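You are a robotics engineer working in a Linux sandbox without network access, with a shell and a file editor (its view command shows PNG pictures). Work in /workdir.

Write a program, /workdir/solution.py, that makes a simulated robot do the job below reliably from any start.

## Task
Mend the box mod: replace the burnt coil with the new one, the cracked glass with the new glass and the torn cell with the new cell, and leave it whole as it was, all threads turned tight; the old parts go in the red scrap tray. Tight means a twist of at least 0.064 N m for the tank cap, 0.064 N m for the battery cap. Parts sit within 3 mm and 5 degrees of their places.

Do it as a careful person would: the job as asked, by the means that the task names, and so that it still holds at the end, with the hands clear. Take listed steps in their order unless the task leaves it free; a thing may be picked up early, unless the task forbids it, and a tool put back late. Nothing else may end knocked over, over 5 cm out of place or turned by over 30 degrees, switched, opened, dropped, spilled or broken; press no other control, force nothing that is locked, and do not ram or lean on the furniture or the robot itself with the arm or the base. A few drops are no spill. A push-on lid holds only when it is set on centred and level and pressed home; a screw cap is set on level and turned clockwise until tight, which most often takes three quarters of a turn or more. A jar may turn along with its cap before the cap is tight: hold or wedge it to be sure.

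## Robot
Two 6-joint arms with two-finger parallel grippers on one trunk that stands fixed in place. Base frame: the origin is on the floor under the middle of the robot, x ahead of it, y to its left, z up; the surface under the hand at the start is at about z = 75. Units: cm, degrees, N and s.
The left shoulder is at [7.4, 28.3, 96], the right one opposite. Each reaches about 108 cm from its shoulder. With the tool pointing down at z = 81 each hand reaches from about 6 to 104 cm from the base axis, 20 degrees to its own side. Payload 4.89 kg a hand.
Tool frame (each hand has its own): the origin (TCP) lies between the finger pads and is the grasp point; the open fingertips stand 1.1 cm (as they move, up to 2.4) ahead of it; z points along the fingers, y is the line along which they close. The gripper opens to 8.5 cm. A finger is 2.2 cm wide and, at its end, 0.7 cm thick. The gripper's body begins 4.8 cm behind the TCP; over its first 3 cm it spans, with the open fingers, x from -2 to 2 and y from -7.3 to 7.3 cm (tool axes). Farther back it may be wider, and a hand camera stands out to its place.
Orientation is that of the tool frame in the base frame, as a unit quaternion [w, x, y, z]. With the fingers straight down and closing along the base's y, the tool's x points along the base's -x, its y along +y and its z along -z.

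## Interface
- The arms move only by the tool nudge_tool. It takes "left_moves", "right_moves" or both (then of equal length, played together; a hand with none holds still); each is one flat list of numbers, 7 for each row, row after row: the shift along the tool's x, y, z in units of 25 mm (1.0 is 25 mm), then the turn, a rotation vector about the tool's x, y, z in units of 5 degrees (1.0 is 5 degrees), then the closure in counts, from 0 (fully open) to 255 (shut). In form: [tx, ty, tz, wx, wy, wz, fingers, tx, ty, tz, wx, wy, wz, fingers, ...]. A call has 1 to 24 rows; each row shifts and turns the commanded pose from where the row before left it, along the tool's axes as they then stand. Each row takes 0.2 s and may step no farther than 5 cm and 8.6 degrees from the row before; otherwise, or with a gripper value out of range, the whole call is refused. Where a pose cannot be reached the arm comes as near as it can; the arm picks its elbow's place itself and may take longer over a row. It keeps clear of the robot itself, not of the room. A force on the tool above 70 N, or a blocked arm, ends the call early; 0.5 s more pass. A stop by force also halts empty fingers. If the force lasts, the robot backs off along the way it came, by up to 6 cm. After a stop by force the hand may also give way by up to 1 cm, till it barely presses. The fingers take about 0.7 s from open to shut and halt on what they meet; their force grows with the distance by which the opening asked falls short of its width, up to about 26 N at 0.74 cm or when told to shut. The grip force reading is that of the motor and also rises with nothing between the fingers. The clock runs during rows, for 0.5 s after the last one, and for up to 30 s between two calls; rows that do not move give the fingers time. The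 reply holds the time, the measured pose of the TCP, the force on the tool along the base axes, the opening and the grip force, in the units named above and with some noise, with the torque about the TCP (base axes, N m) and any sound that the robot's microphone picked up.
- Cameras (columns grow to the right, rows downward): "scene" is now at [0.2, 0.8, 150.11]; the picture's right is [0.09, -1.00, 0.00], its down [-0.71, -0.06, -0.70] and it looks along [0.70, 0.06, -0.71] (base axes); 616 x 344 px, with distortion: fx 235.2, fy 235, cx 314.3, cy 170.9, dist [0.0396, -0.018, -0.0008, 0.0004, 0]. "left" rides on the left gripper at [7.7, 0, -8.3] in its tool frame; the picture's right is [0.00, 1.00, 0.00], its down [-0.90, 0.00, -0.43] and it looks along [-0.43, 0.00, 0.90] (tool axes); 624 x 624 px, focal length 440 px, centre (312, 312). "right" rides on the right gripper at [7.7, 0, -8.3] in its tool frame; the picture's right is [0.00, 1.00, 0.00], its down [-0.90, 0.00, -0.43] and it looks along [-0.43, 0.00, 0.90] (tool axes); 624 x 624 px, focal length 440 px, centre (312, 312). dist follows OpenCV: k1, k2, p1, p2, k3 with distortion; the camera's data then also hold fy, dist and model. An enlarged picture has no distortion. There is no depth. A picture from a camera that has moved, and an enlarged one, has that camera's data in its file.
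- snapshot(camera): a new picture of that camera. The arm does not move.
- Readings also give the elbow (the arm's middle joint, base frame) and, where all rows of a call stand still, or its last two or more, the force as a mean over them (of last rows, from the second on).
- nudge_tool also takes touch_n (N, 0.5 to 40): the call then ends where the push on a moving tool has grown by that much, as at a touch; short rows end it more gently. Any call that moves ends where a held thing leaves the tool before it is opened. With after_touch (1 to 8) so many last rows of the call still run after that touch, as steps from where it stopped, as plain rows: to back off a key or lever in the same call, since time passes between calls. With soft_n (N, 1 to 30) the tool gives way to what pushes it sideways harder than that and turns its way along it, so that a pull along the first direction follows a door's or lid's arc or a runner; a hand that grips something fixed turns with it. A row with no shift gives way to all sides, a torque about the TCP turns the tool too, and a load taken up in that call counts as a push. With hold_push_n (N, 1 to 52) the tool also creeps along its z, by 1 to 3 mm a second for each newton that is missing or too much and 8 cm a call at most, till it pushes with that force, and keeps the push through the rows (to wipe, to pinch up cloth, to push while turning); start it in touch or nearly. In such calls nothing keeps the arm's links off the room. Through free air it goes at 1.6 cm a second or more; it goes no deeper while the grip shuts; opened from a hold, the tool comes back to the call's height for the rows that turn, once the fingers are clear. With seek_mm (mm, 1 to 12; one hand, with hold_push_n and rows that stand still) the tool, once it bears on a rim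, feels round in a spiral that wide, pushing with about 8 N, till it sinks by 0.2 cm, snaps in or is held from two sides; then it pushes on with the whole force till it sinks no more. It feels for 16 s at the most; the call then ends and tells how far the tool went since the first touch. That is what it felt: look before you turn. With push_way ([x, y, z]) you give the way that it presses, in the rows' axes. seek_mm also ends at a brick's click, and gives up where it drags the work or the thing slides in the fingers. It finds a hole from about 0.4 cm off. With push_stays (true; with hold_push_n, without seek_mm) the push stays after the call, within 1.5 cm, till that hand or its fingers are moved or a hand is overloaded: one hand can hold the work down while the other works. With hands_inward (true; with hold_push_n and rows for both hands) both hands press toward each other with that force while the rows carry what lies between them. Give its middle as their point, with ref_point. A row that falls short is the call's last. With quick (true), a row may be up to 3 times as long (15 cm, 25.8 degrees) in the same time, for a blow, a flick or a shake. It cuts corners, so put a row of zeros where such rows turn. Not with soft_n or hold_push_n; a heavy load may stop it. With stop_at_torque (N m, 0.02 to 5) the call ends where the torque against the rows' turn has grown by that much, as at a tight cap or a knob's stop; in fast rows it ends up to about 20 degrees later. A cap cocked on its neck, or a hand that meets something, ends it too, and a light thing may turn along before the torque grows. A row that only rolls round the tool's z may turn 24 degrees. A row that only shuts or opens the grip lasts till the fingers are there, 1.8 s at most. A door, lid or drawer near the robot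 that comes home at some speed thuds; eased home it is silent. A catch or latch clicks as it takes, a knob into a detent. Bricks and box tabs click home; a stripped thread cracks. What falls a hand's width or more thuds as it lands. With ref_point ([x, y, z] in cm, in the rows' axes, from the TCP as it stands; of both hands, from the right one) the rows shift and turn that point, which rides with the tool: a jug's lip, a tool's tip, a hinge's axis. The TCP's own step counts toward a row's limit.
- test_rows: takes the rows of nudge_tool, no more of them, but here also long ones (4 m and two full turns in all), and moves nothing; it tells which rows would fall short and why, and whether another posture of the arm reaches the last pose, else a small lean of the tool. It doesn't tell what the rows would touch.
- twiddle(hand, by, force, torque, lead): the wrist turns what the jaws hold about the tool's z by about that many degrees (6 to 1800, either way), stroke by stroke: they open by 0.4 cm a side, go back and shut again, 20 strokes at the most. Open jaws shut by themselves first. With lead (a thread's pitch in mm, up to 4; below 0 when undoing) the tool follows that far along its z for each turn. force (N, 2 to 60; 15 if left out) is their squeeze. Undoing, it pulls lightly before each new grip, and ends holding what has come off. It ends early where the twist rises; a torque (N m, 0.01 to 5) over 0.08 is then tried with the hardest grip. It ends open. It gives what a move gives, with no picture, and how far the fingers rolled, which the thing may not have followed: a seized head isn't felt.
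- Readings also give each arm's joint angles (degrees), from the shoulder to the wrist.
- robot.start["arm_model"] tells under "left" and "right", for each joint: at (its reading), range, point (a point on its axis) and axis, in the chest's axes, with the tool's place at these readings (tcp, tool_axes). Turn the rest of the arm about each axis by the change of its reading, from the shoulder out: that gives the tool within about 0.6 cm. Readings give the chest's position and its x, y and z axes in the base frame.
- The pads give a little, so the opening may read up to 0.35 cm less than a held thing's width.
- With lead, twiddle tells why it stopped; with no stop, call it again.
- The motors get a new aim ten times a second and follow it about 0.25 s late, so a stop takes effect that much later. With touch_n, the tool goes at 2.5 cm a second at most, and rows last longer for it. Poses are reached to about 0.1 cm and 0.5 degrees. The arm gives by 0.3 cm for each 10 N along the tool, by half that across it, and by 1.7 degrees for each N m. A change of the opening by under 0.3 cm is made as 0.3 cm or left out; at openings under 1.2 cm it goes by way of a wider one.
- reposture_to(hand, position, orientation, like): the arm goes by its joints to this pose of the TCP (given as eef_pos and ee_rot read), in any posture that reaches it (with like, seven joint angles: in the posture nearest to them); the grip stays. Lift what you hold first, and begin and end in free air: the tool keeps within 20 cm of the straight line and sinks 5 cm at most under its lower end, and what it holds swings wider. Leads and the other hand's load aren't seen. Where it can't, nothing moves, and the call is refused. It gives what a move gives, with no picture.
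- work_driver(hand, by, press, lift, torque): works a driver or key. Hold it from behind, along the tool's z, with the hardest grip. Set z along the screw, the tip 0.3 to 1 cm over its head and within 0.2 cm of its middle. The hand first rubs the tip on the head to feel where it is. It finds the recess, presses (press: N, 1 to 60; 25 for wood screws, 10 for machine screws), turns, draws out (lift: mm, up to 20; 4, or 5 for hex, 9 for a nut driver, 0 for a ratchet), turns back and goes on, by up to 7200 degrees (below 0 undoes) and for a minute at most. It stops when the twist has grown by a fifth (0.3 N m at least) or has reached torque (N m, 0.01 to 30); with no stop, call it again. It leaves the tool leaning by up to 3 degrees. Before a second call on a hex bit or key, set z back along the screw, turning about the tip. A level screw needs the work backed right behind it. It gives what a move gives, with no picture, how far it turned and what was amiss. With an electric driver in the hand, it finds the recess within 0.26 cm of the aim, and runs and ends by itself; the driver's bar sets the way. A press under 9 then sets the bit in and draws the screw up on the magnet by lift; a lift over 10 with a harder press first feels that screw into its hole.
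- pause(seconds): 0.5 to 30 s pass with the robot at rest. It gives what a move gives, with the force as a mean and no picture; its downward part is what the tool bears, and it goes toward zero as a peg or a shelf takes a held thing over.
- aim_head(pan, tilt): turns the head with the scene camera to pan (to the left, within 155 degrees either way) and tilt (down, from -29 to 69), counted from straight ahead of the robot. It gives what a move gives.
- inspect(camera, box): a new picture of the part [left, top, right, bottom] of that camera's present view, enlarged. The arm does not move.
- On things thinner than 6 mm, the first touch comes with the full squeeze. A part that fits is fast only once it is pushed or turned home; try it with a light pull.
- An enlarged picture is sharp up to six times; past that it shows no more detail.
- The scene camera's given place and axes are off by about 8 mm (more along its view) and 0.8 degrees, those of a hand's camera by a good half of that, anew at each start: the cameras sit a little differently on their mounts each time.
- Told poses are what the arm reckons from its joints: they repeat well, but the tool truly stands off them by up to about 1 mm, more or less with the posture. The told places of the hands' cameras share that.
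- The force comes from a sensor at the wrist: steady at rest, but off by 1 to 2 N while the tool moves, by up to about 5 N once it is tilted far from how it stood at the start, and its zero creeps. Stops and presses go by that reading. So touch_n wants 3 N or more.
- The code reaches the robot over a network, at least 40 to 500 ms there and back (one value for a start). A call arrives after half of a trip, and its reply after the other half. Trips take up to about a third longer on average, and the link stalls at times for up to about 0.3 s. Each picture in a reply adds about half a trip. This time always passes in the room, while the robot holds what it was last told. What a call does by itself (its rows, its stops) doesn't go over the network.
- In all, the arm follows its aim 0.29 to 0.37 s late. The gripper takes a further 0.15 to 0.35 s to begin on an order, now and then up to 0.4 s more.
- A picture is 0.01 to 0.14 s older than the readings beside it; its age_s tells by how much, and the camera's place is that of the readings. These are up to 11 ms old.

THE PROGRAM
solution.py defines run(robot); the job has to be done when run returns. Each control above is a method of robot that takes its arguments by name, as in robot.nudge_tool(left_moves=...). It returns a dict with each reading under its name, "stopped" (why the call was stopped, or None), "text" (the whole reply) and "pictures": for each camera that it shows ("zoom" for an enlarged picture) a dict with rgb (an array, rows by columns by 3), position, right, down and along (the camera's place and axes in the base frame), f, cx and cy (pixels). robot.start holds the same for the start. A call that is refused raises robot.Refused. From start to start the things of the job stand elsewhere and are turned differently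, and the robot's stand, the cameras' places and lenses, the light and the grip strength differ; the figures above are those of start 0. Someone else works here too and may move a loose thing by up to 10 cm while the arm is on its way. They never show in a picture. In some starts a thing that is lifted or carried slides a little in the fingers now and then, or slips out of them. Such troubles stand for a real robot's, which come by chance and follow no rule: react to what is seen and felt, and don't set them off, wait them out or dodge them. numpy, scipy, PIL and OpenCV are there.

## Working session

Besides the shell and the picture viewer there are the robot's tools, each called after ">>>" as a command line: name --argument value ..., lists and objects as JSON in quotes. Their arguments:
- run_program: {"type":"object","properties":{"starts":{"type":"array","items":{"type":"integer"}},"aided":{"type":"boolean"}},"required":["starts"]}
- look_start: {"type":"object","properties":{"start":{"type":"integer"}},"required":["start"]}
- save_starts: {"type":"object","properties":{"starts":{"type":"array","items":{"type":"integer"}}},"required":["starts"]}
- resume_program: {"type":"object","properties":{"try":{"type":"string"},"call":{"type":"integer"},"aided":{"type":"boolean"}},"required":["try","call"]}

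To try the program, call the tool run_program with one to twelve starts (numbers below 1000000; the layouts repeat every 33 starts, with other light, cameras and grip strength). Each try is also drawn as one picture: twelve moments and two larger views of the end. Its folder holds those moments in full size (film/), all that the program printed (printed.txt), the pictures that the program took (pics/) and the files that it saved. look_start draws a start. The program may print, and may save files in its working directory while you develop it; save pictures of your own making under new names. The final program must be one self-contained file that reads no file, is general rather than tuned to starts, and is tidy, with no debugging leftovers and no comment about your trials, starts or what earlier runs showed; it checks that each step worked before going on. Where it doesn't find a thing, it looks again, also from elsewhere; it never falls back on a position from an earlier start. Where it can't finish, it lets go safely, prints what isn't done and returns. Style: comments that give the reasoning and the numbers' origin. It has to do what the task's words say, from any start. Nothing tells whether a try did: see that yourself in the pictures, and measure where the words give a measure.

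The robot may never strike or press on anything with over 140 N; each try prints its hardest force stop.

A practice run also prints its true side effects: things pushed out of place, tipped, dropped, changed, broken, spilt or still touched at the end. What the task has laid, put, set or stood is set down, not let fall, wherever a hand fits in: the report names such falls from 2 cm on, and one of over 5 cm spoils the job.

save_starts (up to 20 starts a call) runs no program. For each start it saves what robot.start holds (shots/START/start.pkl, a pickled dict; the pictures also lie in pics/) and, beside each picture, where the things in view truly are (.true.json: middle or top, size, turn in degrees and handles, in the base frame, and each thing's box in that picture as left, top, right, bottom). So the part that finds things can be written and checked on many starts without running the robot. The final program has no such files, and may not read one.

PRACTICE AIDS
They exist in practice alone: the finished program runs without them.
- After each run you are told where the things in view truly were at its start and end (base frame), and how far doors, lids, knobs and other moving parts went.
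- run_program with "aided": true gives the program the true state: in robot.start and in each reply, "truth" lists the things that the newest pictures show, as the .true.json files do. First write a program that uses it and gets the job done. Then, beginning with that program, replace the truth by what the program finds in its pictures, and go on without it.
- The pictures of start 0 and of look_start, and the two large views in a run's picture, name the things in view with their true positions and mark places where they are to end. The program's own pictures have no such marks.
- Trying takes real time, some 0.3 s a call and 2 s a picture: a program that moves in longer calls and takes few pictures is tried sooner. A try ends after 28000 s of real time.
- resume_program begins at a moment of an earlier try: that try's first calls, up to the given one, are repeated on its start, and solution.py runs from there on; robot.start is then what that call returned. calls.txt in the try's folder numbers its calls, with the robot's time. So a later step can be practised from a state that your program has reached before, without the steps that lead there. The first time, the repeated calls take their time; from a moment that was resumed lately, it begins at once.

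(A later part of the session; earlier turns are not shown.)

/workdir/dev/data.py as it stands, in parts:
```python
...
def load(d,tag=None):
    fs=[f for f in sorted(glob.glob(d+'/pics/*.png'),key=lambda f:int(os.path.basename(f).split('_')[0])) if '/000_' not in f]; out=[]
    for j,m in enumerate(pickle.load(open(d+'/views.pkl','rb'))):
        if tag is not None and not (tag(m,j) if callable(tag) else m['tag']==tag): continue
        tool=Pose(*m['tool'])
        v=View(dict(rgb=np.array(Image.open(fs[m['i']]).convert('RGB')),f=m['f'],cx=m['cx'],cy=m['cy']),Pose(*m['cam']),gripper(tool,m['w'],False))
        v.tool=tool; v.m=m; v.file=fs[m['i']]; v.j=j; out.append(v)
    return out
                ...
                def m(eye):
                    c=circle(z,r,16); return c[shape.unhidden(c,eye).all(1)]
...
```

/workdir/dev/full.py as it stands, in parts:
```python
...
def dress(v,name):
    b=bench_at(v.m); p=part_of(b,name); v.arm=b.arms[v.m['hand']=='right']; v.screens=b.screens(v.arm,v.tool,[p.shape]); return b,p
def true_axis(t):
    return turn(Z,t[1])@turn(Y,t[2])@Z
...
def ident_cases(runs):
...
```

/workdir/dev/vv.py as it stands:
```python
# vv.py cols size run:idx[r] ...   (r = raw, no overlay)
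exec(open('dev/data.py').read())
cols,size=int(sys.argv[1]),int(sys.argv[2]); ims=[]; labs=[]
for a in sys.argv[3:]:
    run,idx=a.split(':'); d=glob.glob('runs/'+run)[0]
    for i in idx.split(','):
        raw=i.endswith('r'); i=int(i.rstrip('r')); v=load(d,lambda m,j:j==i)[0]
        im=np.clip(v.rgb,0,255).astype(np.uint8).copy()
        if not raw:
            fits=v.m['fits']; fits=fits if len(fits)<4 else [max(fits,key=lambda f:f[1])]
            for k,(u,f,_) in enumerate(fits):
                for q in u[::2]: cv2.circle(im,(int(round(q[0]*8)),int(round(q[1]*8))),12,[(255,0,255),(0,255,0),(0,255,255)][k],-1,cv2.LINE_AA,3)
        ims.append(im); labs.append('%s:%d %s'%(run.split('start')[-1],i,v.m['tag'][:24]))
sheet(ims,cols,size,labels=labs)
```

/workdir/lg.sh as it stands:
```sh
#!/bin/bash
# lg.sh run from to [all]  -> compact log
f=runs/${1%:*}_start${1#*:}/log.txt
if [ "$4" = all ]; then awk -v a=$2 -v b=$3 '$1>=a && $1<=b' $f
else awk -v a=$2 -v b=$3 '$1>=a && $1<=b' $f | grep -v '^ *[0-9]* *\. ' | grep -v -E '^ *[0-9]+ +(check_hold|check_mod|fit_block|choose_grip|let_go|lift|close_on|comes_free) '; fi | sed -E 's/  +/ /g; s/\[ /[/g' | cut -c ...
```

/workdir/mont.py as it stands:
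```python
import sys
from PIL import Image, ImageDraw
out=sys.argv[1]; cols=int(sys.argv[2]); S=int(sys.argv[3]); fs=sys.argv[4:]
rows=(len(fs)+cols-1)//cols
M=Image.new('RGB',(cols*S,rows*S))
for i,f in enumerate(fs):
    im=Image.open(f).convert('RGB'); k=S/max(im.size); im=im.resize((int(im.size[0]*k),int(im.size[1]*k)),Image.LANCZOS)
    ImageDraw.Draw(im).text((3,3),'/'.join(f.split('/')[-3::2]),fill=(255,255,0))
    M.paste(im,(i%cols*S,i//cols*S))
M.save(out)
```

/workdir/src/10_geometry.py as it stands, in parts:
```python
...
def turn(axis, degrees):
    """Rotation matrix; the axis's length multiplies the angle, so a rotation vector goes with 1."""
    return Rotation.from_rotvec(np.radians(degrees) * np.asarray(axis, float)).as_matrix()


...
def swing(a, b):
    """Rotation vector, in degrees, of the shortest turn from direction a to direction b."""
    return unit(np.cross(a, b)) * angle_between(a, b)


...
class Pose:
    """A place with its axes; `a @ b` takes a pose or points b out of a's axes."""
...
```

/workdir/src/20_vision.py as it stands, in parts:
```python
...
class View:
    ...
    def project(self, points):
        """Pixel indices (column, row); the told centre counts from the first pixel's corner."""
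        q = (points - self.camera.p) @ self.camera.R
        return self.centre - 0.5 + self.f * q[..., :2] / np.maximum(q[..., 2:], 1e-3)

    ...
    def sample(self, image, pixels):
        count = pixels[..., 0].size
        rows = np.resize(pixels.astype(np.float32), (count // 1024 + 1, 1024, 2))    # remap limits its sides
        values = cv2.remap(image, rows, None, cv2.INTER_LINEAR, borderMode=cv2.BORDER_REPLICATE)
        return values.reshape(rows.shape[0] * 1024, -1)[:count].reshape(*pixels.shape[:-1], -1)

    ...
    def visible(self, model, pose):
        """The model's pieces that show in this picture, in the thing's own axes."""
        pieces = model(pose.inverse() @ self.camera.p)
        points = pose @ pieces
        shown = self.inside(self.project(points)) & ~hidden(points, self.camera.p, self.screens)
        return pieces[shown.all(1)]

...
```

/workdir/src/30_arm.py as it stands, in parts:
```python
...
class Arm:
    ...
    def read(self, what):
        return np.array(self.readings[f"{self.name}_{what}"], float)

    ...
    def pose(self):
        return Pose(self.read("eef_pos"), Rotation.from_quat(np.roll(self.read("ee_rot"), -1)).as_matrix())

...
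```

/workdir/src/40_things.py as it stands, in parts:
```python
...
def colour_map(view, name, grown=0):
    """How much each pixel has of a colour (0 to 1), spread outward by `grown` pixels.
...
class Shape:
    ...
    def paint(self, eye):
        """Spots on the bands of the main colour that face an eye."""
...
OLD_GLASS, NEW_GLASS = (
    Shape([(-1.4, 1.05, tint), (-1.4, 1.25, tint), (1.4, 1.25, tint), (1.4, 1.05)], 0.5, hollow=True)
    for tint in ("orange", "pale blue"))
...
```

>>> run_program --starts '[26]' --aided true

```text
start 26: the program ran to its end; ended at 19 s after 9 calls; force stops 0; side effects: none; picture: runs/036_start26/film.png
truly, at the start (base frame, cm): new glass middle [86.3, 15.0, 76.5], turned -84.0 degrees; new cell middle [74.1, 25.7, 78.2], turned -163.0 degrees; new coil middle [85.1, 21.3, 75.9], turned 151.0 degrees; tank cap middle [79.8, 4.7, 88.0], turned -90.0 degrees; battery cap middle [79.8, 0.9, 84.5], turned -90.0 degrees; cracked glass middle [79.8, 4.7, 85.9], turned -90.0 degrees; scrap tray top [85.6, -16.0, 75.7], turned -114.0 degrees; red scrap tray middle [85.6, -16.0, 76.5], turned -114.0 degrees; new parts holder middle [79.8, 22.0, 76.3], turned -90.0 degrees
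truly, at the end (base frame, cm): new glass middle [86.3, 15.0, 76.5], turned -84.0 degrees; new cell middle [74.1, 25.7, 78.2], turned -163.0 degrees; new coil middle [85.1, 21.3, 75.9], turned 151.0 degrees; tank cap middle [79.8, 4.7, 88.0], turned -90.0 degrees; battery cap middle [79.8, 0.9, 84.5], turned -90.0 degrees; cracked glass middle [79.8, 4.7, 85.9], turned -90.0 degrees; scrap tray top [85.6, -16.0, 75.7], turned -114.0 degrees; box mod middle [79.8, 2.8, 80.5], turned -90.0 degrees
```

```bash
cd /workdir && python3 - <<'EOF'
from PIL import Image
a=[Image.open(f'runs/036_start26/hand{k}.png') for k in (0,1)]
print(a[0].size); w,h=a[0].size; s=1000/w
M=Image.new('RGB',(1000,int(h*s)*2))
for k in (0,1): M.paste(a[k].resize((1000,int(h*s)),Image.LANCZOS),(0,k*int(h*s)))
M.save('/tmp/m.png')
EOF
```

```text
(1232, 692)
```

View /tmp/m.png

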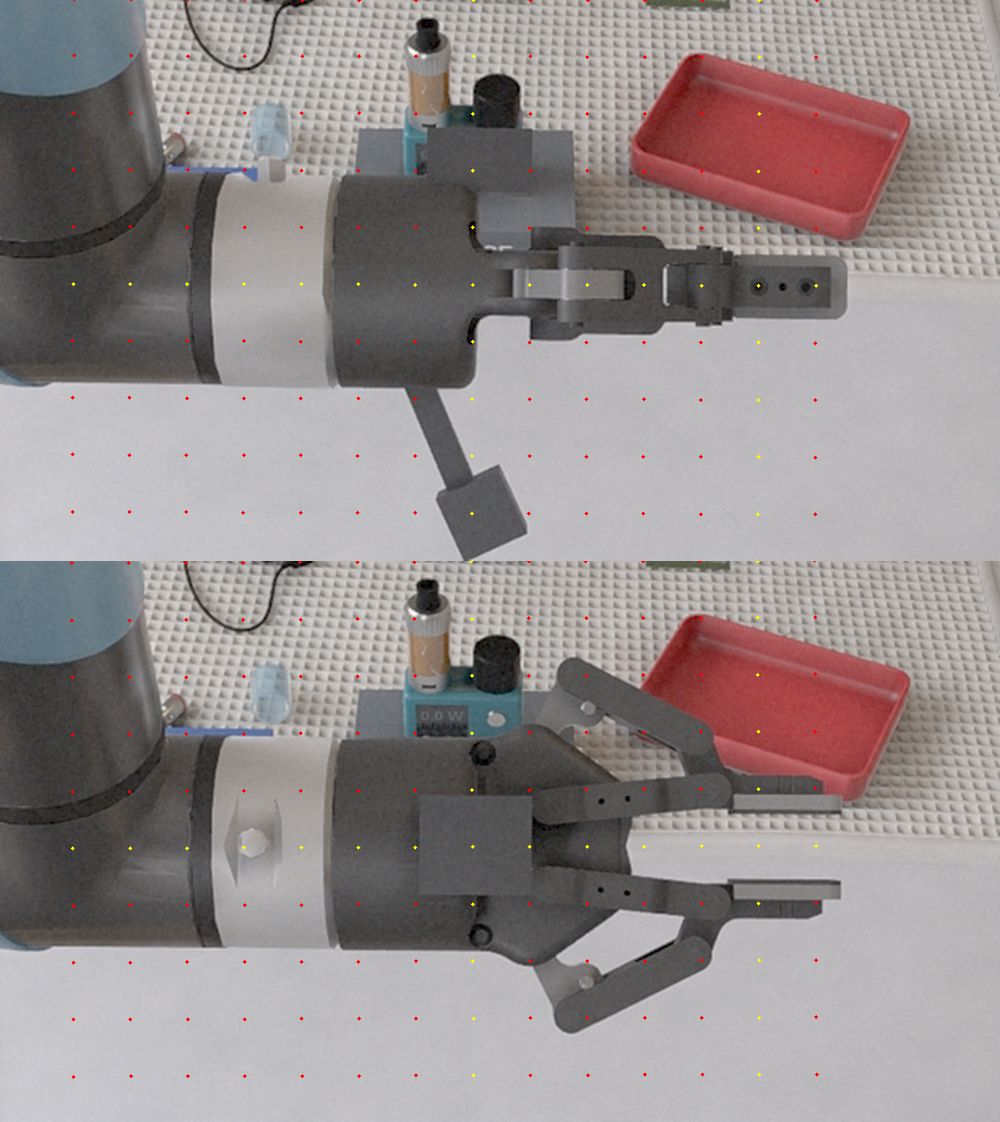

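```bash
cd /workdir; grep '!!' runs/033_start2[35]/log.txt; for r in 23 25; do n=$(grep 'holds fast' runs/033_start$r/log.txt | awk '{print $1}'); W=170 ./lg.sh 033:$r $((n-4)) $((n+14)) all | grep -v ' fit (' | grep -E ' \. |TRUTH|comes_free|!!'; echo; done
```

```text
runs/033_start23/log.txt: 160   !! Mishap('the burnt coil holds fast')
runs/033_start23/log.txt: 250     !! Mishap('the new glass is not as it was')
runs/033_start23/log.txt: 270     !! Mishap('the new glass is not as it was')
runs/033_start23/log.txt: 290     !! Mishap('the new glass is not as it was')
runs/033_start25/log.txt: 136   !! Mishap('the burnt coil holds fast')
runs/033_start25/log.txt: 255     !! Mishap('the new glass is not as it was')
runs/033_start25/log.txt: 510    !! Mishap('the new cell is not in the fingers')
runs/033_start25/log.txt: 566    !! Mishap('the new cell is not in the fingers')
 156 . r 1 [79.79, 4.87, 87.53] F [0.8, 0.9, 0.0] Tz 0.0 w 2.32 0.0 
 157 . r 1 [79.79, 4.88, 87.53] F [0.9, 1.1, 0.5] Tz -0.01 w 1.19 24.6 
 157 comes_free right 1.20
 158 TRUTH battery cap [79.7, 0.9, 85.5] yaw -90.0 tilt 0
 158 TRUTH burnt coil [79.7, 4.7, 86.3] yaw -90.0 tilt 0
 158 TRUTH box mod [79.8, 2.8, 81.6] yaw -90.0 tilt 0
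 158 . r 9 touch_=15 [79.75, 4.85, 88.63] F [1.1, 0.3, -2.7] Tz -0.02 w 1.19 24.7 
 160 TRUTH battery cap [79.8, 0.9, 84.5] yaw -90.0 tilt 0
 160 TRUTH burnt coil [79.8, 4.7, 85.2] yaw -90.0 tilt 0
 160 TRUTH box mod [79.8, 2.8, 80.5] yaw -90.0 tilt 0
 160 . r 8 touch_=8 [79.84, 4.85, 87.54] F [0.3, 0.6, -0.5] Tz -0.01 w 1.19 24.8 
 160 = comes_free False 
 160 !! Mishap('the burnt coil holds fast')
 161 . r 1 [79.84, 4.86, 87.59] F [0.2, -0.2, 0.4] Tz -0.01 w 2.27 0.0 
 162 . r 4 [79.85, 4.87, 90.91] F [0.5, 0.7, -0.5] Tz -0.02 w 2.27 0.2 
 163 . r 3 [79.85, 4.86, 90.41] F [0.2, 0.7, 0.3] Tz -0.01 w 2.27 0.0 
 164 . r 1 [79.84, 4.86, 90.42] F [0.5, 0.3, 0.3] Tz -0.01 w 2.27 0.0 
 167 . r 1 touch_=6 [79.82, 4.87, 89.19] F [0.9, 0.3, 0.1] Tz -0.01 w 2.27 0.0 
 168 . r 8 touch_=4 [79.82, 4.88, 87.7] F [0.4, 0.4, 0.4] Tz -0.01 w 2.27 0.1 
 169 . r 1 [79.85, 4.88, 87.72] F [0.7, 0.3, 0.2] Tz -0.01 w 1.19 24.3 
 169 comes_free right 1.20
 170 TRUTH burnt coil [79.8, 4.7, 86.3] yaw -90.0 tilt 0
 170 . r 9 touch_=15 [79.83, 4.86, 88.82] F [0.1, 0.3, -0.2] Tz -0.02 w 1.19 24.7 heard: pop
 171 = comes_free True 
 172 . r 1 touch_=15 [79.83, 4.89, 89.15] F [0.4, 0.8, -0.3] Tz -0.02 w 1.19 25.4 
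 173 TRUTH burnt coil [85.3, -15.6, 82.0] yaw -90.0 tilt 0
 173 . r 11 [85.39, -15.51, 84.49] F [0.4, -0.2, -0.1] Tz -0.01 w 1.19 25.0 

 132 . r 8 touch_=4 [79.79, -5.33, 87.68] F [-0.2, 0.6, 0.0] Tz 0.01 w 2.32 0.1 
 133 . r 1 [79.8, -5.33, 87.68] F [0.2, 0.0, 0.3] Tz -0.01 w 1.2 43.7 
 133 comes_free right 1.20
 134 TRUTH battery cap [79.8, -9.1, 85.5] yaw -90.0 tilt 0
 134 TRUTH burnt coil [79.8, -5.3, 86.3] yaw -90.0 tilt 0
 134 TRUTH box mod [79.8, -7.2, 81.6] yaw -90.0 tilt 0
 134 . r 9 touch_=15 [79.78, -5.33, 88.75] F [-0.5, 0.0, -2.9] Tz 0.0 w 1.2 43.6 
 136 TRUTH battery cap [79.8, -9.1, 84.6] yaw -90.0 tilt 0
 136 TRUTH burnt coil [79.8, -5.3, 85.3] yaw -90.0 tilt 0
 136 TRUTH box mod [79.8, -7.2, 80.6] yaw -90.0 tilt 0
 136 . r 8 touch_=8 [79.81, -5.3, 87.81] F [-0.4, -1.1, -1.4] Tz 0.01 w 1.2 44.1 
 136 = comes_free False 
 136 !! Mishap('the burnt coil holds fast')
 137 . r 1 [79.81, -5.31, 87.81] F [-0.6, -0.2, -0.1] Tz 0.0 w 2.35 0.1 
 138 . r 4 [79.81, -5.31, 91.07] F [-0.2, 0.2, -0.2] Tz 0.0 w 2.35 0.2 
 139 . r 3 [79.8, -5.31, 90.47] F [0.2, -0.1, 0.2] Tz 0.0 w 2.35 0.0 
 140 . r 1 [79.8, -5.31, 90.48] F [0.1, -0.2, 0.0] Tz 0.0 w 2.35 0.0 
 143 . r 1 touch_=6 [79.79, -5.33, 89.35] F [-0.1, 0.1, 0.0] Tz -0.02 w 2.35 0.0 
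 144 . r 9 touch_=4 [79.77, -5.35, 87.67] F [-0.5, 0.0, 0.3] Tz 0.0 w 2.35 0.1 
 145 . r 1 [79.79, -5.24, 87.88] F [-0.1, 0.4, 0.1] Tz 0.0 w 2.35 0.1 
 146 . r 1 [79.87, -5.32, 87.7] F [-0.4, -0.3, -0.3] Tz -0.01 w 2.35 0.0 
 147 . r 1 [79.77, -5.32, 87.89] F [0.2, -0.2, -0.3] Tz -0.01 w 2.35 0.1 
 148 . r 1 [79.87, -5.33, 87.66] F [-0.3, 0.2, 0.6] Tz 0.0 w 2.35 0.0 
 149 . r 1 [79.77, -5.24, 87.85] F [0.0, 0.3, -0.2] Tz -0.01 w 2.35 0.2 
 150 . r 1 [79.79, -5.33, 87.64] F [-0.2, 0.5, 0.0] Tz 0.0 w 2.35 0.0 
```

```bash
cd /workdir && grep -l 'coil holds fast' runs/*/printed.txt; ls runs/0{23,24,25,26,27,28,29,30,31,32,33}_*/printed.txt | wc -l; for f in runs/0{28,29,30,31,33}_*/log.txt; do echo -n "${f:5:12} "; grep -A8 -m1 'comes_free .* 1.20' $f | grep -E 'TRUTH box mod|touch_=15' | head -2 | sed -E 's/ +/ /g; s/yaw.*//; s/.*(F \[.*)/\1/' | tr '\n' ' '; echo; done | cut -c1-130
```

```text
runs/026_start4/printed.txt
runs/030_start36/printed.txt
runs/032_start21/printed.txt
runs/033_start23/printed.txt
runs/033_start25/printed.txt
60
028_start10/ F [-0.4, 0.3, -0.5] Tz 0.0 w 2.48 18.8  F [-0.3, -0.1, -0.3] Tz -0.01 w 2.48 18.9  
028_start16/ F [-0.1, -0.7, 0.1] Tz -0.02 w 2.48 19.7  F [-0.5, -0.9, 0.2] Tz -0.02 w 2.48 19.5  
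028_start2/l F [0.3, -0.3, -0.5] Tz 0.01 w 2.5 16.9  F [-0.3, 0.1, -0.5] Tz 0.0 w 2.5 17.0  
028_start4/l F [0.2, -0.4, -0.5] Tz -0.01 w 2.5 17.2  F [0.0, 0.0, -0.3] Tz -0.01 w 2.5 16.9  
028_start5/l F [0.9, -0.2, -0.7] Tz -0.02 w 2.49 18.4  F [0.8, -0.4, -1.1] Tz -0.02 w 2.49 18.3  
028_start6/l F [-0.1, 0.1, -0.4] Tz 0.0 w 2.48 17.5  F [-0.1, 0.1, -0.4] Tz 0.0 w 2.48 17.1  
028_start7/l F [0.2, -0.3, -0.2] Tz -0.01 w 2.49 20.9  F [-0.1, 0.1, -0.2] Tz 0.01 w 2.49 20.1  
028_start9/l F [-0.5, 0.5, -0.4] Tz -0.01 w 2.48 17.7  F [0.4, 0.9, -0.4] Tz -0.01 w 2.48 17.8  
029_start11/ F [0.0, 0.5, 0.4] Tz -0.04 w 1.22 27.9 heard: pop F [0.8, 0.4, 0.0] Tz -0.03 w 1.22 27.5  
029_start12/ F [0.1, 0.4, -0.7] Tz -0.01 w 1.21 23.4 heard: pop F [0.0, 0.0, -0.4] Tz -0.01 w 1.21 23.7  
029_start13/ 
029_start14/ F [-0.5, 0.1, -0.2] Tz -0.02 w 1.2 27.5 heard: pop F [-0.5, -0.1, -0.1] Tz -0.02 w 1.2 27.7  
029_start15/ F [0.5, 0.3, -0.9] Tz -0.03 w 1.2 29.7 heard: pop F [0.4, 0.2, -1.0] Tz -0.02 w 1.2 30.0  
029_start18/ F [0.1, -0.1, -0.2] Tz -0.02 w 1.21 26.2 heard: pop F [-0.3, 0.2, -0.6] Tz -0.02 w 1.21 25.7  
029_start19/ F [0.0, 0.4, -0.9] Tz 0.0 w 1.2 43.3 heard: pop F [-0.1, -0.1, -1.1] Tz -0.01 w 1.2 43.5  
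029_start34/ F [1.1, 1.1, -0.4] Tz -0.01 w 1.2 23.3 heard: pop F [0.7, 1.0, 0.0] Tz -0.01 w 1.2 22.8  
030_start11/ F [0.3, 0.4, -0.3] Tz -0.01 w 1.22 27.9 heard: pop F [0.3, 0.0, -1.0] Tz 0.0 w 1.22 28.1  
030_start12/ F [-0.5, 0.4, -0.4] Tz -0.01 w 1.21 23.9 heard: pop F [-0.1, 0.6, -0.5] Tz -0.02 w 1.21 23.6  
030_start13/ F [-0.2, -0.4, -0.3] Tz -0.01 w 1.2 32.5 heard: pop F [0.1, -0.7, -0.8] Tz 0.0 w 1.2 32.8  
030_start14/ F [-0.5, 0.2, 0.2] Tz -0.02 w 1.2 28.1 heard: pop F [-0.5, 0.1, -0.3] Tz -0.03 w 1.2 27.9  
030_start19/ F [0.1, 0.7, -1.0] Tz -0.02 w 1.2 43.6 heard: pop F [0.0, 0.3, -0.8] Tz 0.0 w 1.2 43.9  
030_start36/ F [-0.8, -0.1, -0.3] Tz 0.0 w 1.21 23.3 heard: pop F [-0.7, -0.2, -0.4] Tz -0.01 w 1.21 22.8  
030_start38/ F [-0.1, 0.1, -0.6] Tz 0.0 w 1.2 28.5 heard: pop F [-0.2, 0.7, -0.5] Tz 0.0 w 1.2 28.6  
030_start41/ F [1.0, 0.4, 0.0] Tz -0.01 w 1.21 23.3 heard: pop F [0.6, 0.2, 0.1] Tz -0.01 w 1.21 23.4  
031_start35/ F [0.4, -0.2, -0.6] Tz -0.01 w 1.2 32.3 heard: pop F [0.0, -0.1, -0.8] Tz -0.01 w 1.2 31.9  
031_start39/ F [-0.7, 0.2, -0.2] Tz -0.01 w 1.18 42.0 heard: pop F [-0.8, -0.1, -1.0] Tz 0.0 w 1.18 42.1  
031_start42/ F [-0.3, 0.2, 0.1] Tz -0.02 w 1.2 21.5 heard: pop F [-0.3, 0.1, 0.0] Tz -0.02 w 1.2 22.0  
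031_start43/ F [-0.6, -0.1, -0.5] Tz -0.03 w 1.2 36.6 heard: pop F [-0.5, -0.2, -1.1] Tz 0.0 w 1.2 37.3  
031_start44/ F [-0.1, -1.1, 0.3] Tz -0.01 w 1.19 29.9 heard: pop F [-0.4, -0.9, 0.4] Tz 0.01 w 1.19 30.2  
031_start45/ F [0.4, 1.2, -0.2] Tz 0.02 w 1.21 22.8 heard: pop F [0.7, 0.3, 0.3] Tz 0.01 w 1.21 22.7  
031_start46/ F [0.1, 0.5, 0.4] Tz 0.0 w 1.2 30.3 heard: pop F [-0.2, 0.2, 0.1] Tz 0.01 w 1.2 30.9  
031_start47/ F [0.2, -0.1, -0.5] Tz 0.0 w 1.21 44.8 heard: pop F [0.4, 0.0, -0.4] Tz -0.01 w 1.21 44.7  
033_start21/ F [-0.3, 0.2, -0.5] Tz 0.0 w 1.2 43.3 heard: pop F [0.2, 0.4, -0.3] Tz -0.01 w 1.2 43.5  
033_start22/ F [0.0, 0.3, -0.3] Tz 0.01 w 1.2 25.0 heard: pop F [0.7, 0.4, -0.5] Tz 0.0 w 1.2 24.5  
033_start23/  158 TRUTH box mod [79.8, 2.8, 81.6]  F [1.1, 0.3, -2.7] Tz -0.02 w 1.19 24.7  
033_start25/  134 TRUTH box mod [79.8, -7.2, 81.6]  F [-0.5, 0.0, -2.9] Tz 0.0 w 1.2 43.6  
033_start26/ F [0.0, 0.1, -0.6] Tz -0.01 w 1.2 30.6 heard: pop F [0.2, 0.1, -0.8] Tz -0.02 w 1.2 30.5  
```

```bash
cd /workdir && W=150 ./lg.sh 033:23 244 320 | grep -v -E 'fit \(v[0-9]+ v' | grep -v 'find new\|close_on\|fit new' | head -60; echo; W=150 ./lg.sh 033:25 246 272 | grep -v -E 'fit \(v[0-9]+ v' | head -30; grep 'identify.*True' runs/033_start2[35]/log.txt | head -4
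```

```text
 245 fit (v36) found 0.60 moved [-0. 0.01 0. ] 
 245 = check_mod None [79.84 2.83 74.99] yaw 0.0 
 245 fit (v36) found 0.66 moved [0. -0.01 0.06] paint 0.93
 245 = height_on_mod 0.02 
 245 = fit True 
 245 = choose_grip left tilt -128 P[80. 8.99 81.47] z[-0. -0.53 -0.85] 
 248 check_part new glass left
 250 fit (v37) found 0.20 moved [0.01 -0.01 -0. ] paint 0.77
 250 fit (v37) found 0.23 moved [-0. -0.02 -0. ] paint 0.78
 250 fit (v37) found 0.20 moved [0. -0.01 0. ] paint 0.78
 250 fit (v37) found 0.25 moved [-0.01 -0.03 0. ] paint 0.80
 250 fit (v37) found 0.21 moved [-0.01 0.01 0. ] paint 0.81
 250 fit (v37) found 0.24 moved [-0.01 -0.01 0. ] paint 0.81
 250 fit (v37) found 0.21 moved [0.01 -0.01 0. ] paint 0.80
 250 !! Mishap('the new glass is not as it was')
 250 height_on_mod new glass
 254 fit (v38) found 0.67 moved [-0.02 -0. 0. ] 
 254 = check_mod None [79.84 2.76 74.99] yaw -0.0 
 254 fit (v38) found 0.35 moved [-0.01 -0.02 -0.02] paint 0.01
 257 fit (v39) found 0.58 moved [-0.02 0.02 0. ] 
 257 = check_mod None [79.83 2.8 74.99] yaw 0.1 
 257 fit (v39) found 0.38 moved [0. -0.01 -0.03] paint 0.00
 260 fit (v40) found 0.58 moved [0.01 0.03 0. ] 
 260 = check_mod None [79.87 2.78 74.99] yaw -0.0 
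 260 fit (v40) found 0.41 moved [-0. 0. -0.02] paint 0.02
 260 = height_on_mod inf 
 260 identify new glass [79.84 4.73 86.39] (84.89 86.49)
 266 = identify True P[78.45 9.28 86.2 ] z[-0.04 -0.97 -0.24] 
 266 = choose_grip left tilt -128 P[78.49 10.24 87.9 ] z[-0.02 -0.41 -0.91] 
 268 check_part new glass left
 270 fit (v43) found 0.24 moved [0.01 0. 0. ] paint 0.38
 270 fit (v43) found 0.33 moved [0.01 -0.01 0. ] paint 0.50
 270 fit (v43) found 0.37 moved [0.01 -0.01 0.01] paint 0.47
 270 fit (v43) found 0.35 moved [0.01 0.02 -0.01] paint 0.49
 270 fit (v43) found 0.33 moved [-0.01 -0.04 -0. ] paint 0.43
 270 fit (v43) found 0.26 moved [-0.01 -0.01 -0. ] paint 0.49
 270 fit (v43) found 0.30 moved [-0. 0.01 0. ] paint 0.45
 270 !! Mishap('the new glass is not as it was')
 270 seek new glass [78.45 9.28 86.2 ]
 274 identify new glass [77.17 20.83 76.99] (75.14 76.69)
 280 = identify False (11s)
 280 identify new glass [79.56 7.21 80.39] (75.14 83.29 78.69)
 286 = identify True P[79.13 7.36 84.38] z[0. -1. -0.1] 
 286 = choose_grip left tilt 140 P[79.12 8.9 85.78] z[0. -0.7 -0.72] 
 288 check_part new glass left
 290 fit (v49) found 0.22 moved [-0.02 0.01 0. ] paint 0.48
 290 fit (v49) found 0.36 moved [0.02 0.03 0.01] paint 0.47
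 290 fit (v49) found 0.38 moved [-0.02 0.01 0.01] paint 0.47
 290 fit (v49) found 0.39 moved [0.03 0.02 0. ] paint 0.47
 290 fit (v49) found 0.34 moved [0.02 0.02 0. ] paint 0.45
 290 fit (v49) found 0.35 moved [0.03 -0.02 -0. ] paint 0.54
 290 fit (v49) found 0.35 moved [0.02 0.02 0.01] paint 0.43
 290 !! Mishap('the new glass is not as it was')
 290 height_on_mod new glass
 294 fit (v50) found 0.73 moved [0.01 0.05 0. ] 
 294 = check_mod None [79.81 2.85 74.99] yaw -0.1 
 294 fit (v50) found 0.40 moved [-0.01 0.01 -0.04] paint 0.00
 297 fit (v51) found 0.59 moved [0.01 0.03 0. ] 
 297 = check_mod None [79.85 2.82 74.99] yaw 0.0 
 297 fit (v51) found 0.40 moved [0. 0. -0.01] paint 0.00

 248 = press_coil True 
 248 height_on_mod new coil left
 250 fit (v36) found 0.61 moved [-0.01 -0.01 0. ] 
 250 = check_mod None [79.83 -7.18 75.06] yaw -0.0 
 250 fit (v36) found 0.77 moved [0. -0.01 0.04] paint 0.96
 250 = height_on_mod 0.00 
 250 = fit True 
 250 fit new glass
 250 = choose_grip left tilt 52 P[78.96 2.68 78.16] z[-0.06 -0.62 -0.79] 
 252 TRUTH new glass [84.5, 2.8, 76.6] yaw -110.0 tilt 90
 253 TRUTH new glass [85.5, 3.3, 76.6] yaw -110.0 tilt 90
 253 check_part new glass left
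 255 fit (v37) found 0.23 moved [0.02 0.02 -0. ] paint 0.23
 255 fit (v37) found 0.29 moved [-0. -0.01 -0. ] paint 0.24
 255 fit (v37) found 0.28 moved [-0.01 0.01 -0.01] paint 0.24
 255 fit (v37) found 0.27 moved [0.01 0.01 0.01] paint 0.24
 255 fit (v37) found 0.25 moved [0.01 0.03 0. ] paint 0.23
 255 fit (v37) found 0.24 moved [-0.03 -0.02 -0. ] paint 0.25
 255 fit (v37) found 0.24 moved [0.02 -0.01 0. ] paint 0.24
 255 !! Mishap('the new glass is not as it was')
 255 find new glass
 255 identify new glass [78.83 1.33 76.52] (75.21)
 262 = identify False (10s)
 262 seek new glass [78.83 1.33 76.52]
 265 identify new glass [85.22 3.31 77.06] (75.21)
 271 = identify True P[85.47 3.31 76.58] z[0.94 -0.35 -0. ] 
 271 fit new glass
 271 = choose_grip left tilt -128 P[84.21 3.78 78.01] z[0.58 -0.21 -0.79] 
runs/033_start23/log.txt:  40   = identify True P[73.99 13.33 78.29] z[-0.  0.  1.] 
runs/033_start23/log.txt:  61   = identify True P[80.    7.81 79.91] z[-0.   -0.99 -0.11] 
runs/033_start23/log.txt:  70   = identify True P[85.72 23.12 75.96] z[ 0.62  0.79 -0.  ] 
runs/033_start23/log.txt: 266   = identify True P[78.45  9.28 86.2 ] z[-0.04 -0.97 -0.24] 
```

```bash
cd /workdir && export OMP_NUM_THREADS=1 OPENBLAS_NUM_THREADS=1 && python3 - <<'EOF'
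import pickle
V=pickle.load(open('runs/033_start23/views.pkl','rb'))
print([(i,v['n'],v['tag'][:14]) for i,v in enumerate(V) if 'glass' in v['tag'] and 'cracked' not in v['tag']])
EOF
grep -E 'fit \(v(12 v13|13 v14|41 v42|47 v48)' runs/033_start23/log.txt | sort -k6 -r | head -5 | cut -c1-120; python3 dev/vv.py 4 330 033_start23:8r,12,13,37r,41,42,47,48
```

```text
[(8, 43, 'seek new glass'), (9, 46, 'identify new g'), (10, 49, 'identify new g'), (11, 52, 'identify new g'), (12, 55, 'identify new g'), (13, 58, 'identify new g'), (14, 61, 'identify new g'), (37, 250, 'check_part new'), (38, 254, 'height_on_mod '), (39, 257, 'height_on_mod '), (40, 260, 'height_on_mod '), (41, 263, 'identify new g'), (42, 266, 'identify new g'), (43, 270, 'check_part new'), (44, 274, 'seek new glass'), (45, 277, 'identify new g'), (46, 280, 'identify new g'), (47, 283, 'identify new g'), (48, 286, 'identify new g'), (49, 290, 'check_part new'), (50, 294, 'height_on_mod '), (51, 297, 'height_on_mod '), (52, 300, 'height_on_mod '), (53, 303, 'identify new g'), (54, 306, 'identify new g'), (55, 309, 'seek new glass'), (56, 312, 'identify new g'), (57, 315, 'identify new g'), (58, 318, 'identify new g'), (59, 321, 'identify new g'), (60, 324, 'identify new g'), (61, 327, 'identify new g'), (62, 330, 'seek new glass'), (63, 333, 'identify new g'), (64, 336, 'identify new g'), (65, 339, 'seek new glass'), (66, 342, 'identify new g'), (67, 345, 'identify new g'), (68, 348, 'seek new glass'), (69, 351, 'identify new g'), (70, 354, 'identify new g'), (71, 358, 'check_part new'), (72, 371, 'set_down new g'), (73, 377, 'check_part new'), (74, 381, 'check_part new'), (75, 390, 'lower_onto_mod'), (76, 392, 'lower_onto_mod'), (77, 400, 'height_on_mod ')]
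  61    fit (v13 v14) found 0.84 moved [ 0.01  0.   -0.01] paint 0.00
  61    fit (v13 v14) found 0.79 moved [-0.02  0.02  0.02] paint 0.01
  61    fit (v13 v14) found 0.73 moved [-0.02 -0.02  0.03] paint 0.08
  61    fit (v13 v14) found 0.69 moved [-0.06 -0.02 -0.03] paint 0.20
 266    fit (v41 v42) found 0.69 moved [ 0.03  0.01 -0.03] paint 0.58
```

View /tmp/m.png

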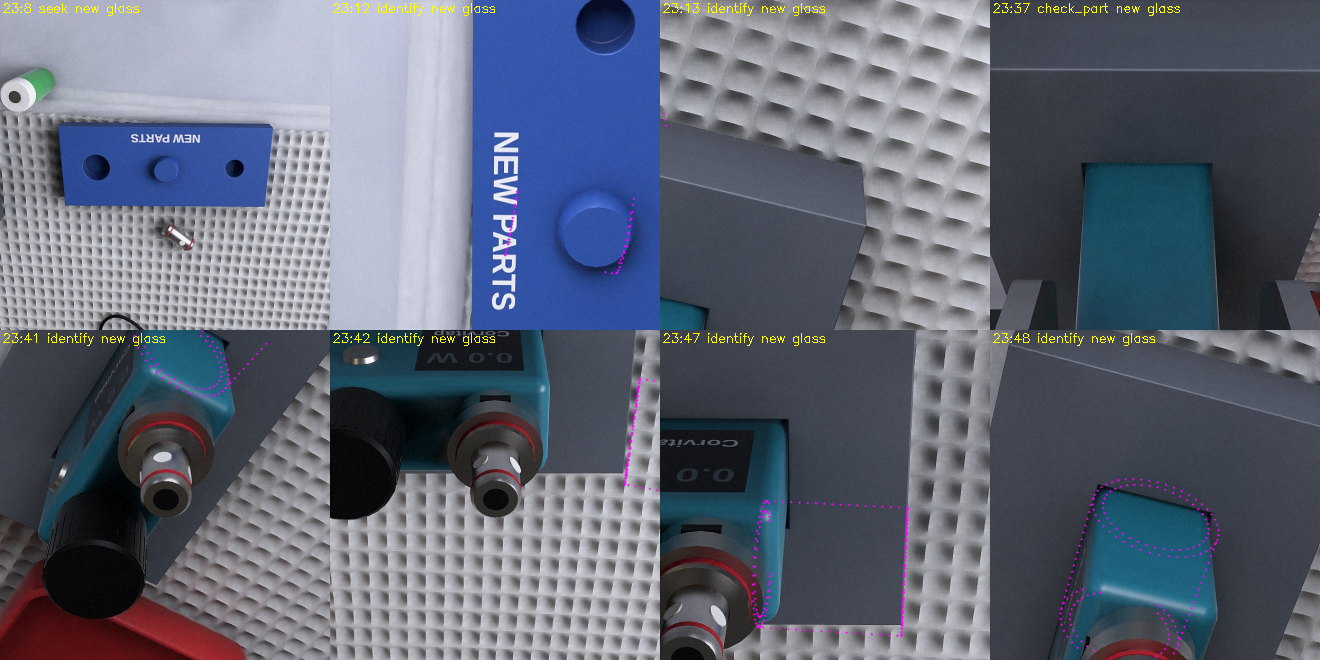

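```bash
cd /workdir && export OMP_NUM_THREADS=1 OPENBLAS_NUM_THREADS=1 && cat dev/t_ident.py; cat dev/data.py | head -30; cat > /tmp/a.py <<'EOF'
exec(open('dev/full.py').read())
np.set_printoptions(precision=2,suppress=True,linewidth=200)
for d,j,name,t,true in ident_cases(['028','031','033']):
    if name!='new glass': continue
    vs=load(d,lambda m,i:i in(j,j+1)); f=max(vs[0].m['fits'],key=lambda f:f[1]); 
    if not true: continue
    ax=true_axis(t); pose=Pose(t[0],turn(swing(Z,ax),1)); out=[]
    for v in vs:
        dress(v,name); colour_map(v,'pale blue')
        sp=v.visible(lambda eye:NEW_GLASS.paint(eye)[:,None],pose)[:,0]
        if len(sp)<5: continue
        T=np.dstack(v.cache['tints']); out.append(v.sample(T,v.project(pose@sp)))
    o=np.vstack(out); print(d[5:],'z%.0f'%t[0][2],'red',np.percentile(o[:,0],[10,50,90]),'blue',np.percentile(o[:,1],[10,50,90]),'light',np.percentile(o[:,2],[10,50,90]))
print()
for d,idx in (('runs/033_start23',(13,14,37,42,47,48)),):
  for v in load(d,lambda m,i:i in idx):
    b,_=dress(v,'new glass'); pm=colour_map(v,'pale blue'); T=np.dstack(v.cache['tints']); o=T[pm>.5]
    print(v.m['n'],'share %.2f'%(pm>.5).mean(),'red',np.percentile(o[:,0],[10,50,90]),'blue',np.percentile(o[:,1],[10,50,90]),'light',np.percentile(o[:,2],[10,50,90]))
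EOF
timeout 300 python3 /tmp/a.py
```

```text
exec(open('dev/full.py').read())
part_i,n_i=int(sys.argv[1]),int(sys.argv[2]); out=[]
C=list(ident_cases(sys.argv[3].split(',')))
neg=[c for c in C if not c[4]]; C=[c for c in C if c[4]]+[c for k,c in enumerate(neg) if c[2]!='cracked glass' or k%3==0]
for d,j,name,t,pos in C[part_i::n_i]:
    vs=load(d,lambda m,k:k in(j,j+1)); b,p=[dress(v,name) for v in vs][0]; shape=p.shape; point=vs[0].m['point']
    if point[2]>b.table+5: continue
    t0=time.process_time()
    point=min([q for _,q in patches(vs[0],shape.colour,1.3,point[2])] or [point],key=lambda q:flat(q-point))
    r=[]
    for tilts in((0,90,180),(30,55,125,150)):
        pose,f,pa=search(vs,shape,point,b.levels(point),tilts)
        ax=turn(Z,t[1])@turn(X,t[2])@Z if t else Z; ax2=ax*[-1,-1,1]
        r.append((f,pa,np.linalg.norm(pose.p-t[0]) if t else 99,min(np.degrees(np.arccos(min(1,abs(pose.z@a)))) for a in(ax,ax2)),time.process_time()-t0))
        if f>.7 and pos: break
    print(d[5:],j,name.replace(' ','_'),int(pos),*['| %.2f %.2f %.2f %.0f %.1f'%x for x in r],flush=True)
import glob,pickle,time,sys,os
from PIL import Image
exec(''.join(open(f).read() for f in sorted(glob.glob('src/[1234]*.py'))))
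np.set_printoptions(precision=2,suppress=True,linewidth=200)
def load(d,tag=None):
    fs=[f for f in sorted(glob.glob(d+'/pics/*.png'),key=lambda f:int(os.path.basename(f).split('_')[0])) if '/000_' not in f]; out=[]
    for j,m in enumerate(pickle.load(open(d+'/views.pkl','rb'))):
        if tag is not None and not (tag(m,j) if callable(tag) else m['tag']==tag): continue
        tool=Pose(*m['tool'])
        v=View(dict(rgb=np.array(Image.open(fs[m['i']]).convert('RGB')),f=m['f'],cx=m['cx'],cy=m['cy']),Pose(*m['cam']),gripper(tool,m['w'],False))
        v.tool=tool; v.m=m; v.file=fs[m['i']]; v.j=j; out.append(v)
    return out
SETS=sorted(glob.glob('runs/019_*')+glob.glob('runs/02[01]_*'),key=lambda d:int(d.split('start')[1])%33)
def sheet(ims,cols,size,out='/tmp/m.png',labels=None):
    rows=(len(ims)+cols-1)//cols; M=np.zeros((rows*size,cols*size,3),np.uint8)
    for i,im in enumerate(ims):
        im=np.clip(im,0,255).astype(np.uint8)
        if im.ndim==2: im=np.dstack([im]*3)
        t=cv2.resize(im,(size,size),interpolation=cv2.INTER_AREA)
        if labels: cv2.putText(t,str(labels[i]),(2,12),0,.42,(255,255,0),1)
        M[i//cols*size:(i//cols+1)*size,i%cols*size:(i%cols+1)*size]=t
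    Image.fromarray(M).save(out)
def overlay(v,model,pose,col=(255,0,255),im=None,r=1):
    im=np.clip(v.rgb,0,255).astype(np.uint8).copy() if im is None else im
    p=v.visible(model,pose)
    if len(p):
        for u in v.project(pose@p).reshape(-1,2): cv2.circle(im,(int(round(u[0]*8)),int(round(u[1]*8))),8*r,col,-1,cv2.LINE_AA,3)
    return im
def crop(v,im,P,rad):
    u=v.project(np.array(P,float)); h=int(rad*v.scale(np.array(P,float))); return cv2.getRectSubPix(im,(2*h,2*h),(float(u[0]),float(u[1])))
028_start10 z77 red [-0.17 -0.09 -0.05] blue [0.04 0.07 0.1 ] light [-0.48 -0.13  0.  ]
028_start16 z77 red [-0.14 -0.02  0.01] blue [-0.02  0.02  0.07] light [-0.5  -0.27  0.01]
028_start2 z77 red [-0.32 -0.12 -0.02] blue [0.   0.08 0.46] light [-0.87 -0.56 -0.17]
028_start4 z76 red [-0.21 -0.14 -0.  ] blue [-0.02  0.07  0.1 ] light [-0.42 -0.12 -0.01]
028_start5 z77 red [-0.23 -0.16 -0.  ] blue [-0.01  0.1   0.15] light [-0.42 -0.17  0.14]
028_start6 z77 red [-0.18 -0.1  -0.06] blue [0.04 0.08 0.13] light [-0.44 -0.2  -0.12]
028_start7 z78 red [-0.28 -0.16 -0.05] blue [0.06 0.17 0.42] light [-0.77 -0.23 -0.05]
028_start9 z78 red [-0.35 -0.17 -0.05] blue [0.04 0.14 0.46] light [-1.05 -0.43 -0.12]
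031_start35 z77 red [-0.31 -0.14 -0.04] blue [0.03 0.1  0.43] light [-0.81 -0.4  -0.18]
031_start39 z77 red [-0.16 -0.1  -0.05] blue [0.03 0.07 0.1 ] light [-0.31 -0.09 -0.02]
031_start42 z78 red [-0.19 -0.08 -0.03] blue [0.03 0.08 0.23] light [-0.5  -0.36 -0.12]
031_start43 z77 red [-0.18 -0.09 -0.04] blue [0.03 0.07 0.1 ] light [-0.33 -0.17 -0.05]
031_start44 z77 red [-0.19 -0.14 -0.06] blue [0.05 0.09 0.21] light [-0.57 -0.16 -0.03]
031_start45 z77 red [-0.17 -0.05 -0.01] blue [0.01 0.03 0.09] light [-0.35 -0.21 -0.09]
031_start46 z77 red [-0.19 -0.14 -0.04] blue [0.02 0.09 0.2 ] light [-0.74 -0.39 -0.21]
031_start47 z76 red [-0.22 -0.16 -0.  ] blue [-0.01  0.1   0.15] light [-0.45 -0.27 -0.13]
033_start21 z76 red [-0.16 -0.06 -0.02] blue [0.01 0.04 0.07] light [-0.43 -0.25 -0.06]
033_start22 z78 red [-0.34 -0.16 -0.09] blue [0.1  0.18 0.47] light [-0.78 -0.37 -0.25]
033_start23 z76 red [-0.22 -0.16 -0.  ] blue [0.   0.07 0.1 ] light [-0.42 -0.31 -0.07]
033_start25 z77 red [-0.2  -0.16  0.01] blue [-0.01  0.1   0.12] light [-0.32 -0.11 -0.01]
033_start25 z77 red [-0.23 -0.17 -0.  ] blue [0.   0.11 0.14] light [-0.44 -0.17 -0.03]
033_start26 z76 red [-0.24 -0.18  0.01] blue [-0.02  0.11  0.16] light [-0.43 -0.21  0.04]

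58 share 0.01 red [-1.06 -1.01 -0.1 ] blue [0.09 0.18 0.19] light [-0.8  -0.66 -0.56]
61 share 0.04 red [-0.77 -0.53 -0.3 ] blue [0.11 0.15 0.16] light [-0.74 -0.34 -0.25]
250 share 0.21 red [-0.91 -0.79 -0.6 ] blue [0.07 0.08 0.1 ] light [-0.1   0.02  0.06]
266 share 0.05 red [-0.84 -0.75 -0.3 ] blue [0.11 0.16 0.17] light [-0.87 -0.76 -0.45]
283 share 0.11 red [-0.86 -0.64 -0.09] blue [0.08 0.15 0.17] light [-0.75 -0.6  -0.2 ]
286 share 0.16 red [-0.99 -0.91 -0.27] blue [0.03 0.1  0.11] light [-0.17  0.14  0.28]
```

```bash
cd /workdir && ls runs/032_start25/pics | grep png | sed 's/_zoom.png//' | tr '\n' ' '; fs=$(ls runs/032_start25/pics/*zoom.png | awk -F'[/_]' '{n=$(NF-1)+0; if (n>=185 && n<=300) print}' | head -24); python3 mont.py /tmp/m.png 6 220 $fs
```

```text
000_left.png 000_right.png 000_scene.png 005 009 010 016 017 023 026 030 036 040 043 047 051 057 060 064 068 071 075 082 125 131 136 146 148 155 159 176 178 181 183 190 194 199 202 208 212 216 221 226 229 235 239 242 248 252 255 261 265 268 273 286 293 298 308 314 318 326 328 341 346 360 366 370 384 386 394 398 407 409 461 466 534 540 544 557 564 568 582 584 590 596 609 611 618 622 632 634 705 709 712 715 
```

View /tmp/m.png

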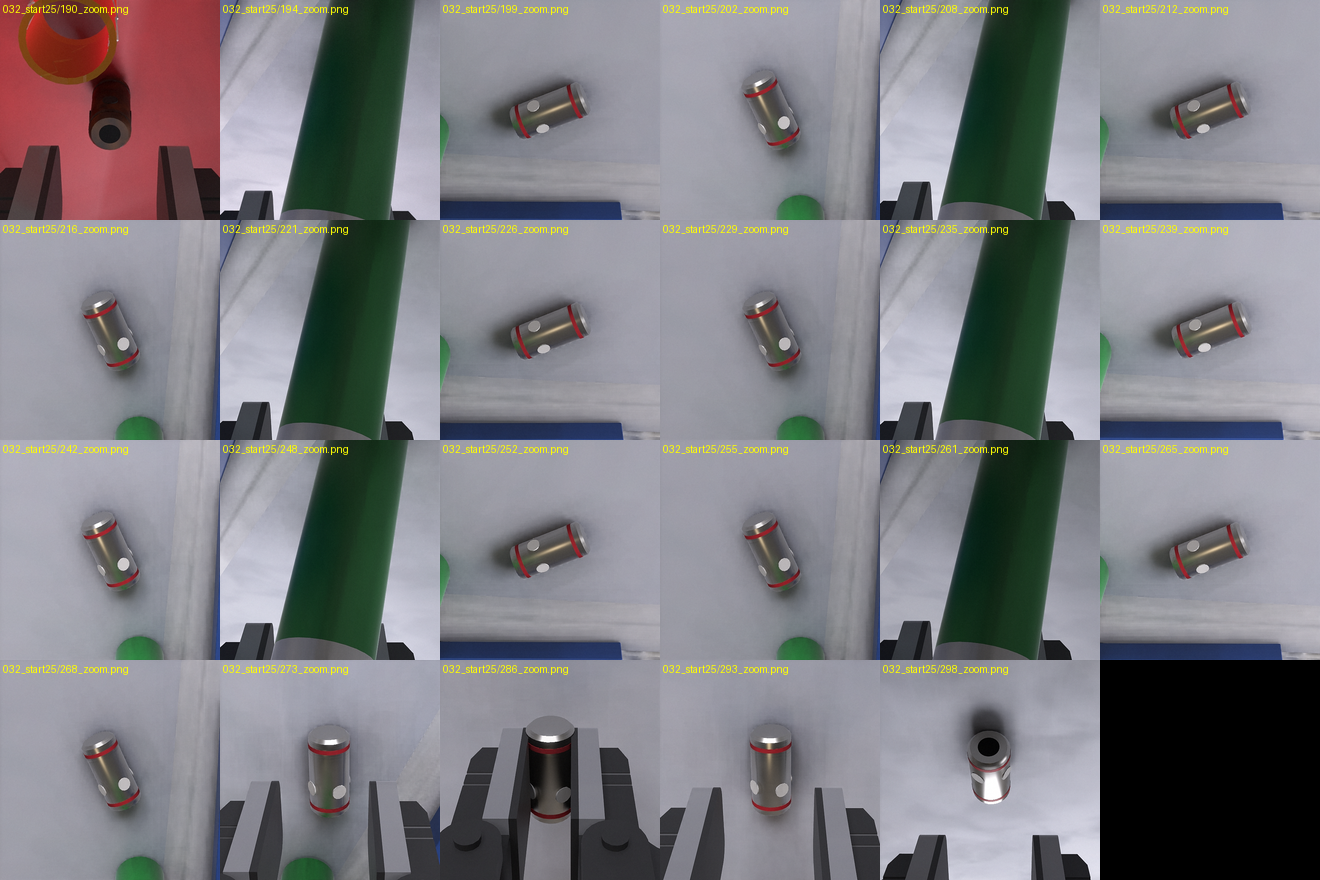

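```bash
cd /workdir && export OMP_NUM_THREADS=1 OPENBLAS_NUM_THREADS=1; for p in 'new cell' 'new coil' 'new glass' 'tank cap' 'battery cap'; do echo -n "$p: "; for f in runs/0{30,31,33}_*/log.txt; do grep -A14 "height_on_mod $p \(left\|right\)" $f | grep -m1 paint | awk '{printf "%s/%s ",$5,$NF}'; done; echo; done; ls runs/032_start21/pics | grep png | sed 's/_zoom.png//' | tail -22 | tr '\n' ' '; fs=$(ls runs/032_start21/pics/*zoom.png | tail -16 | head -10); python3 mont.py /tmp/m.png 5 260 $fs
```

```text
new cell: 0.75/0.00 0.77/0.00 0.81/0.00 0.51/0.00 0.69/0.00 0.75/0.00 0.78/0.00 0.66/0.00 0.79/0.00 0.78/0.00 0.72/0.00 0.75/0.00 0.32/0.00 0.80/0.00 0.66/0.00 0.54/0.00 0.35/0.00 
new coil: 0.74/0.90 0.72/0.84 0.77/0.83 0.78/0.90 0.75/0.89 0.78/0.86 0.72/0.94 0.74/0.92 0.73/0.98 0.65/0.82 0.76/0.96 0.75/0.77 0.64/0.60 0.67/0.94 0.71/0.93 0.75/0.98 0.66/0.93 0.77/0.96 
new glass: 0.79/0.54 0.84/0.53 0.43/0.51 0.89/0.54 0.78/0.48 0.46/0.46 0.38/0.66 0.94/0.58 0.78/0.50 0.87/0.45 0.52/0.50 0.87/0.51 0.90/0.54 0.91/0.50 0.79/0.56 0.78/0.54 0.86/0.58 0.92/0.67 
tank cap: 0.68/0.94 0.60/0.95 0.62/0.95 0.60/0.96 0.67/0.95 0.66/0.95 0.56/0.96 0.53/0.96 0.57/0.96 0.66/0.97 0.66/0.95 0.63/0.96 0.57/0.97 0.62/0.96 0.63/0.96 0.51/0.95 0.64/0.96 0.61/0.95 
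battery cap: 0.81/0.89 0.87/0.94 0.83/0.87 0.81/0.91 0.85/0.89 0.69/0.89 0.76/0.87 0.75/0.95 0.88/0.90 0.80/0.91 0.83/0.80 0.81/0.92 0.80/0.95 0.79/0.87 0.82/0.94 0.84/0.90 0.84/0.83 
464 478 480 486 490 500 502 517 521 524 527 530 533 537 545 549 556 558 624 628 631 635 
```

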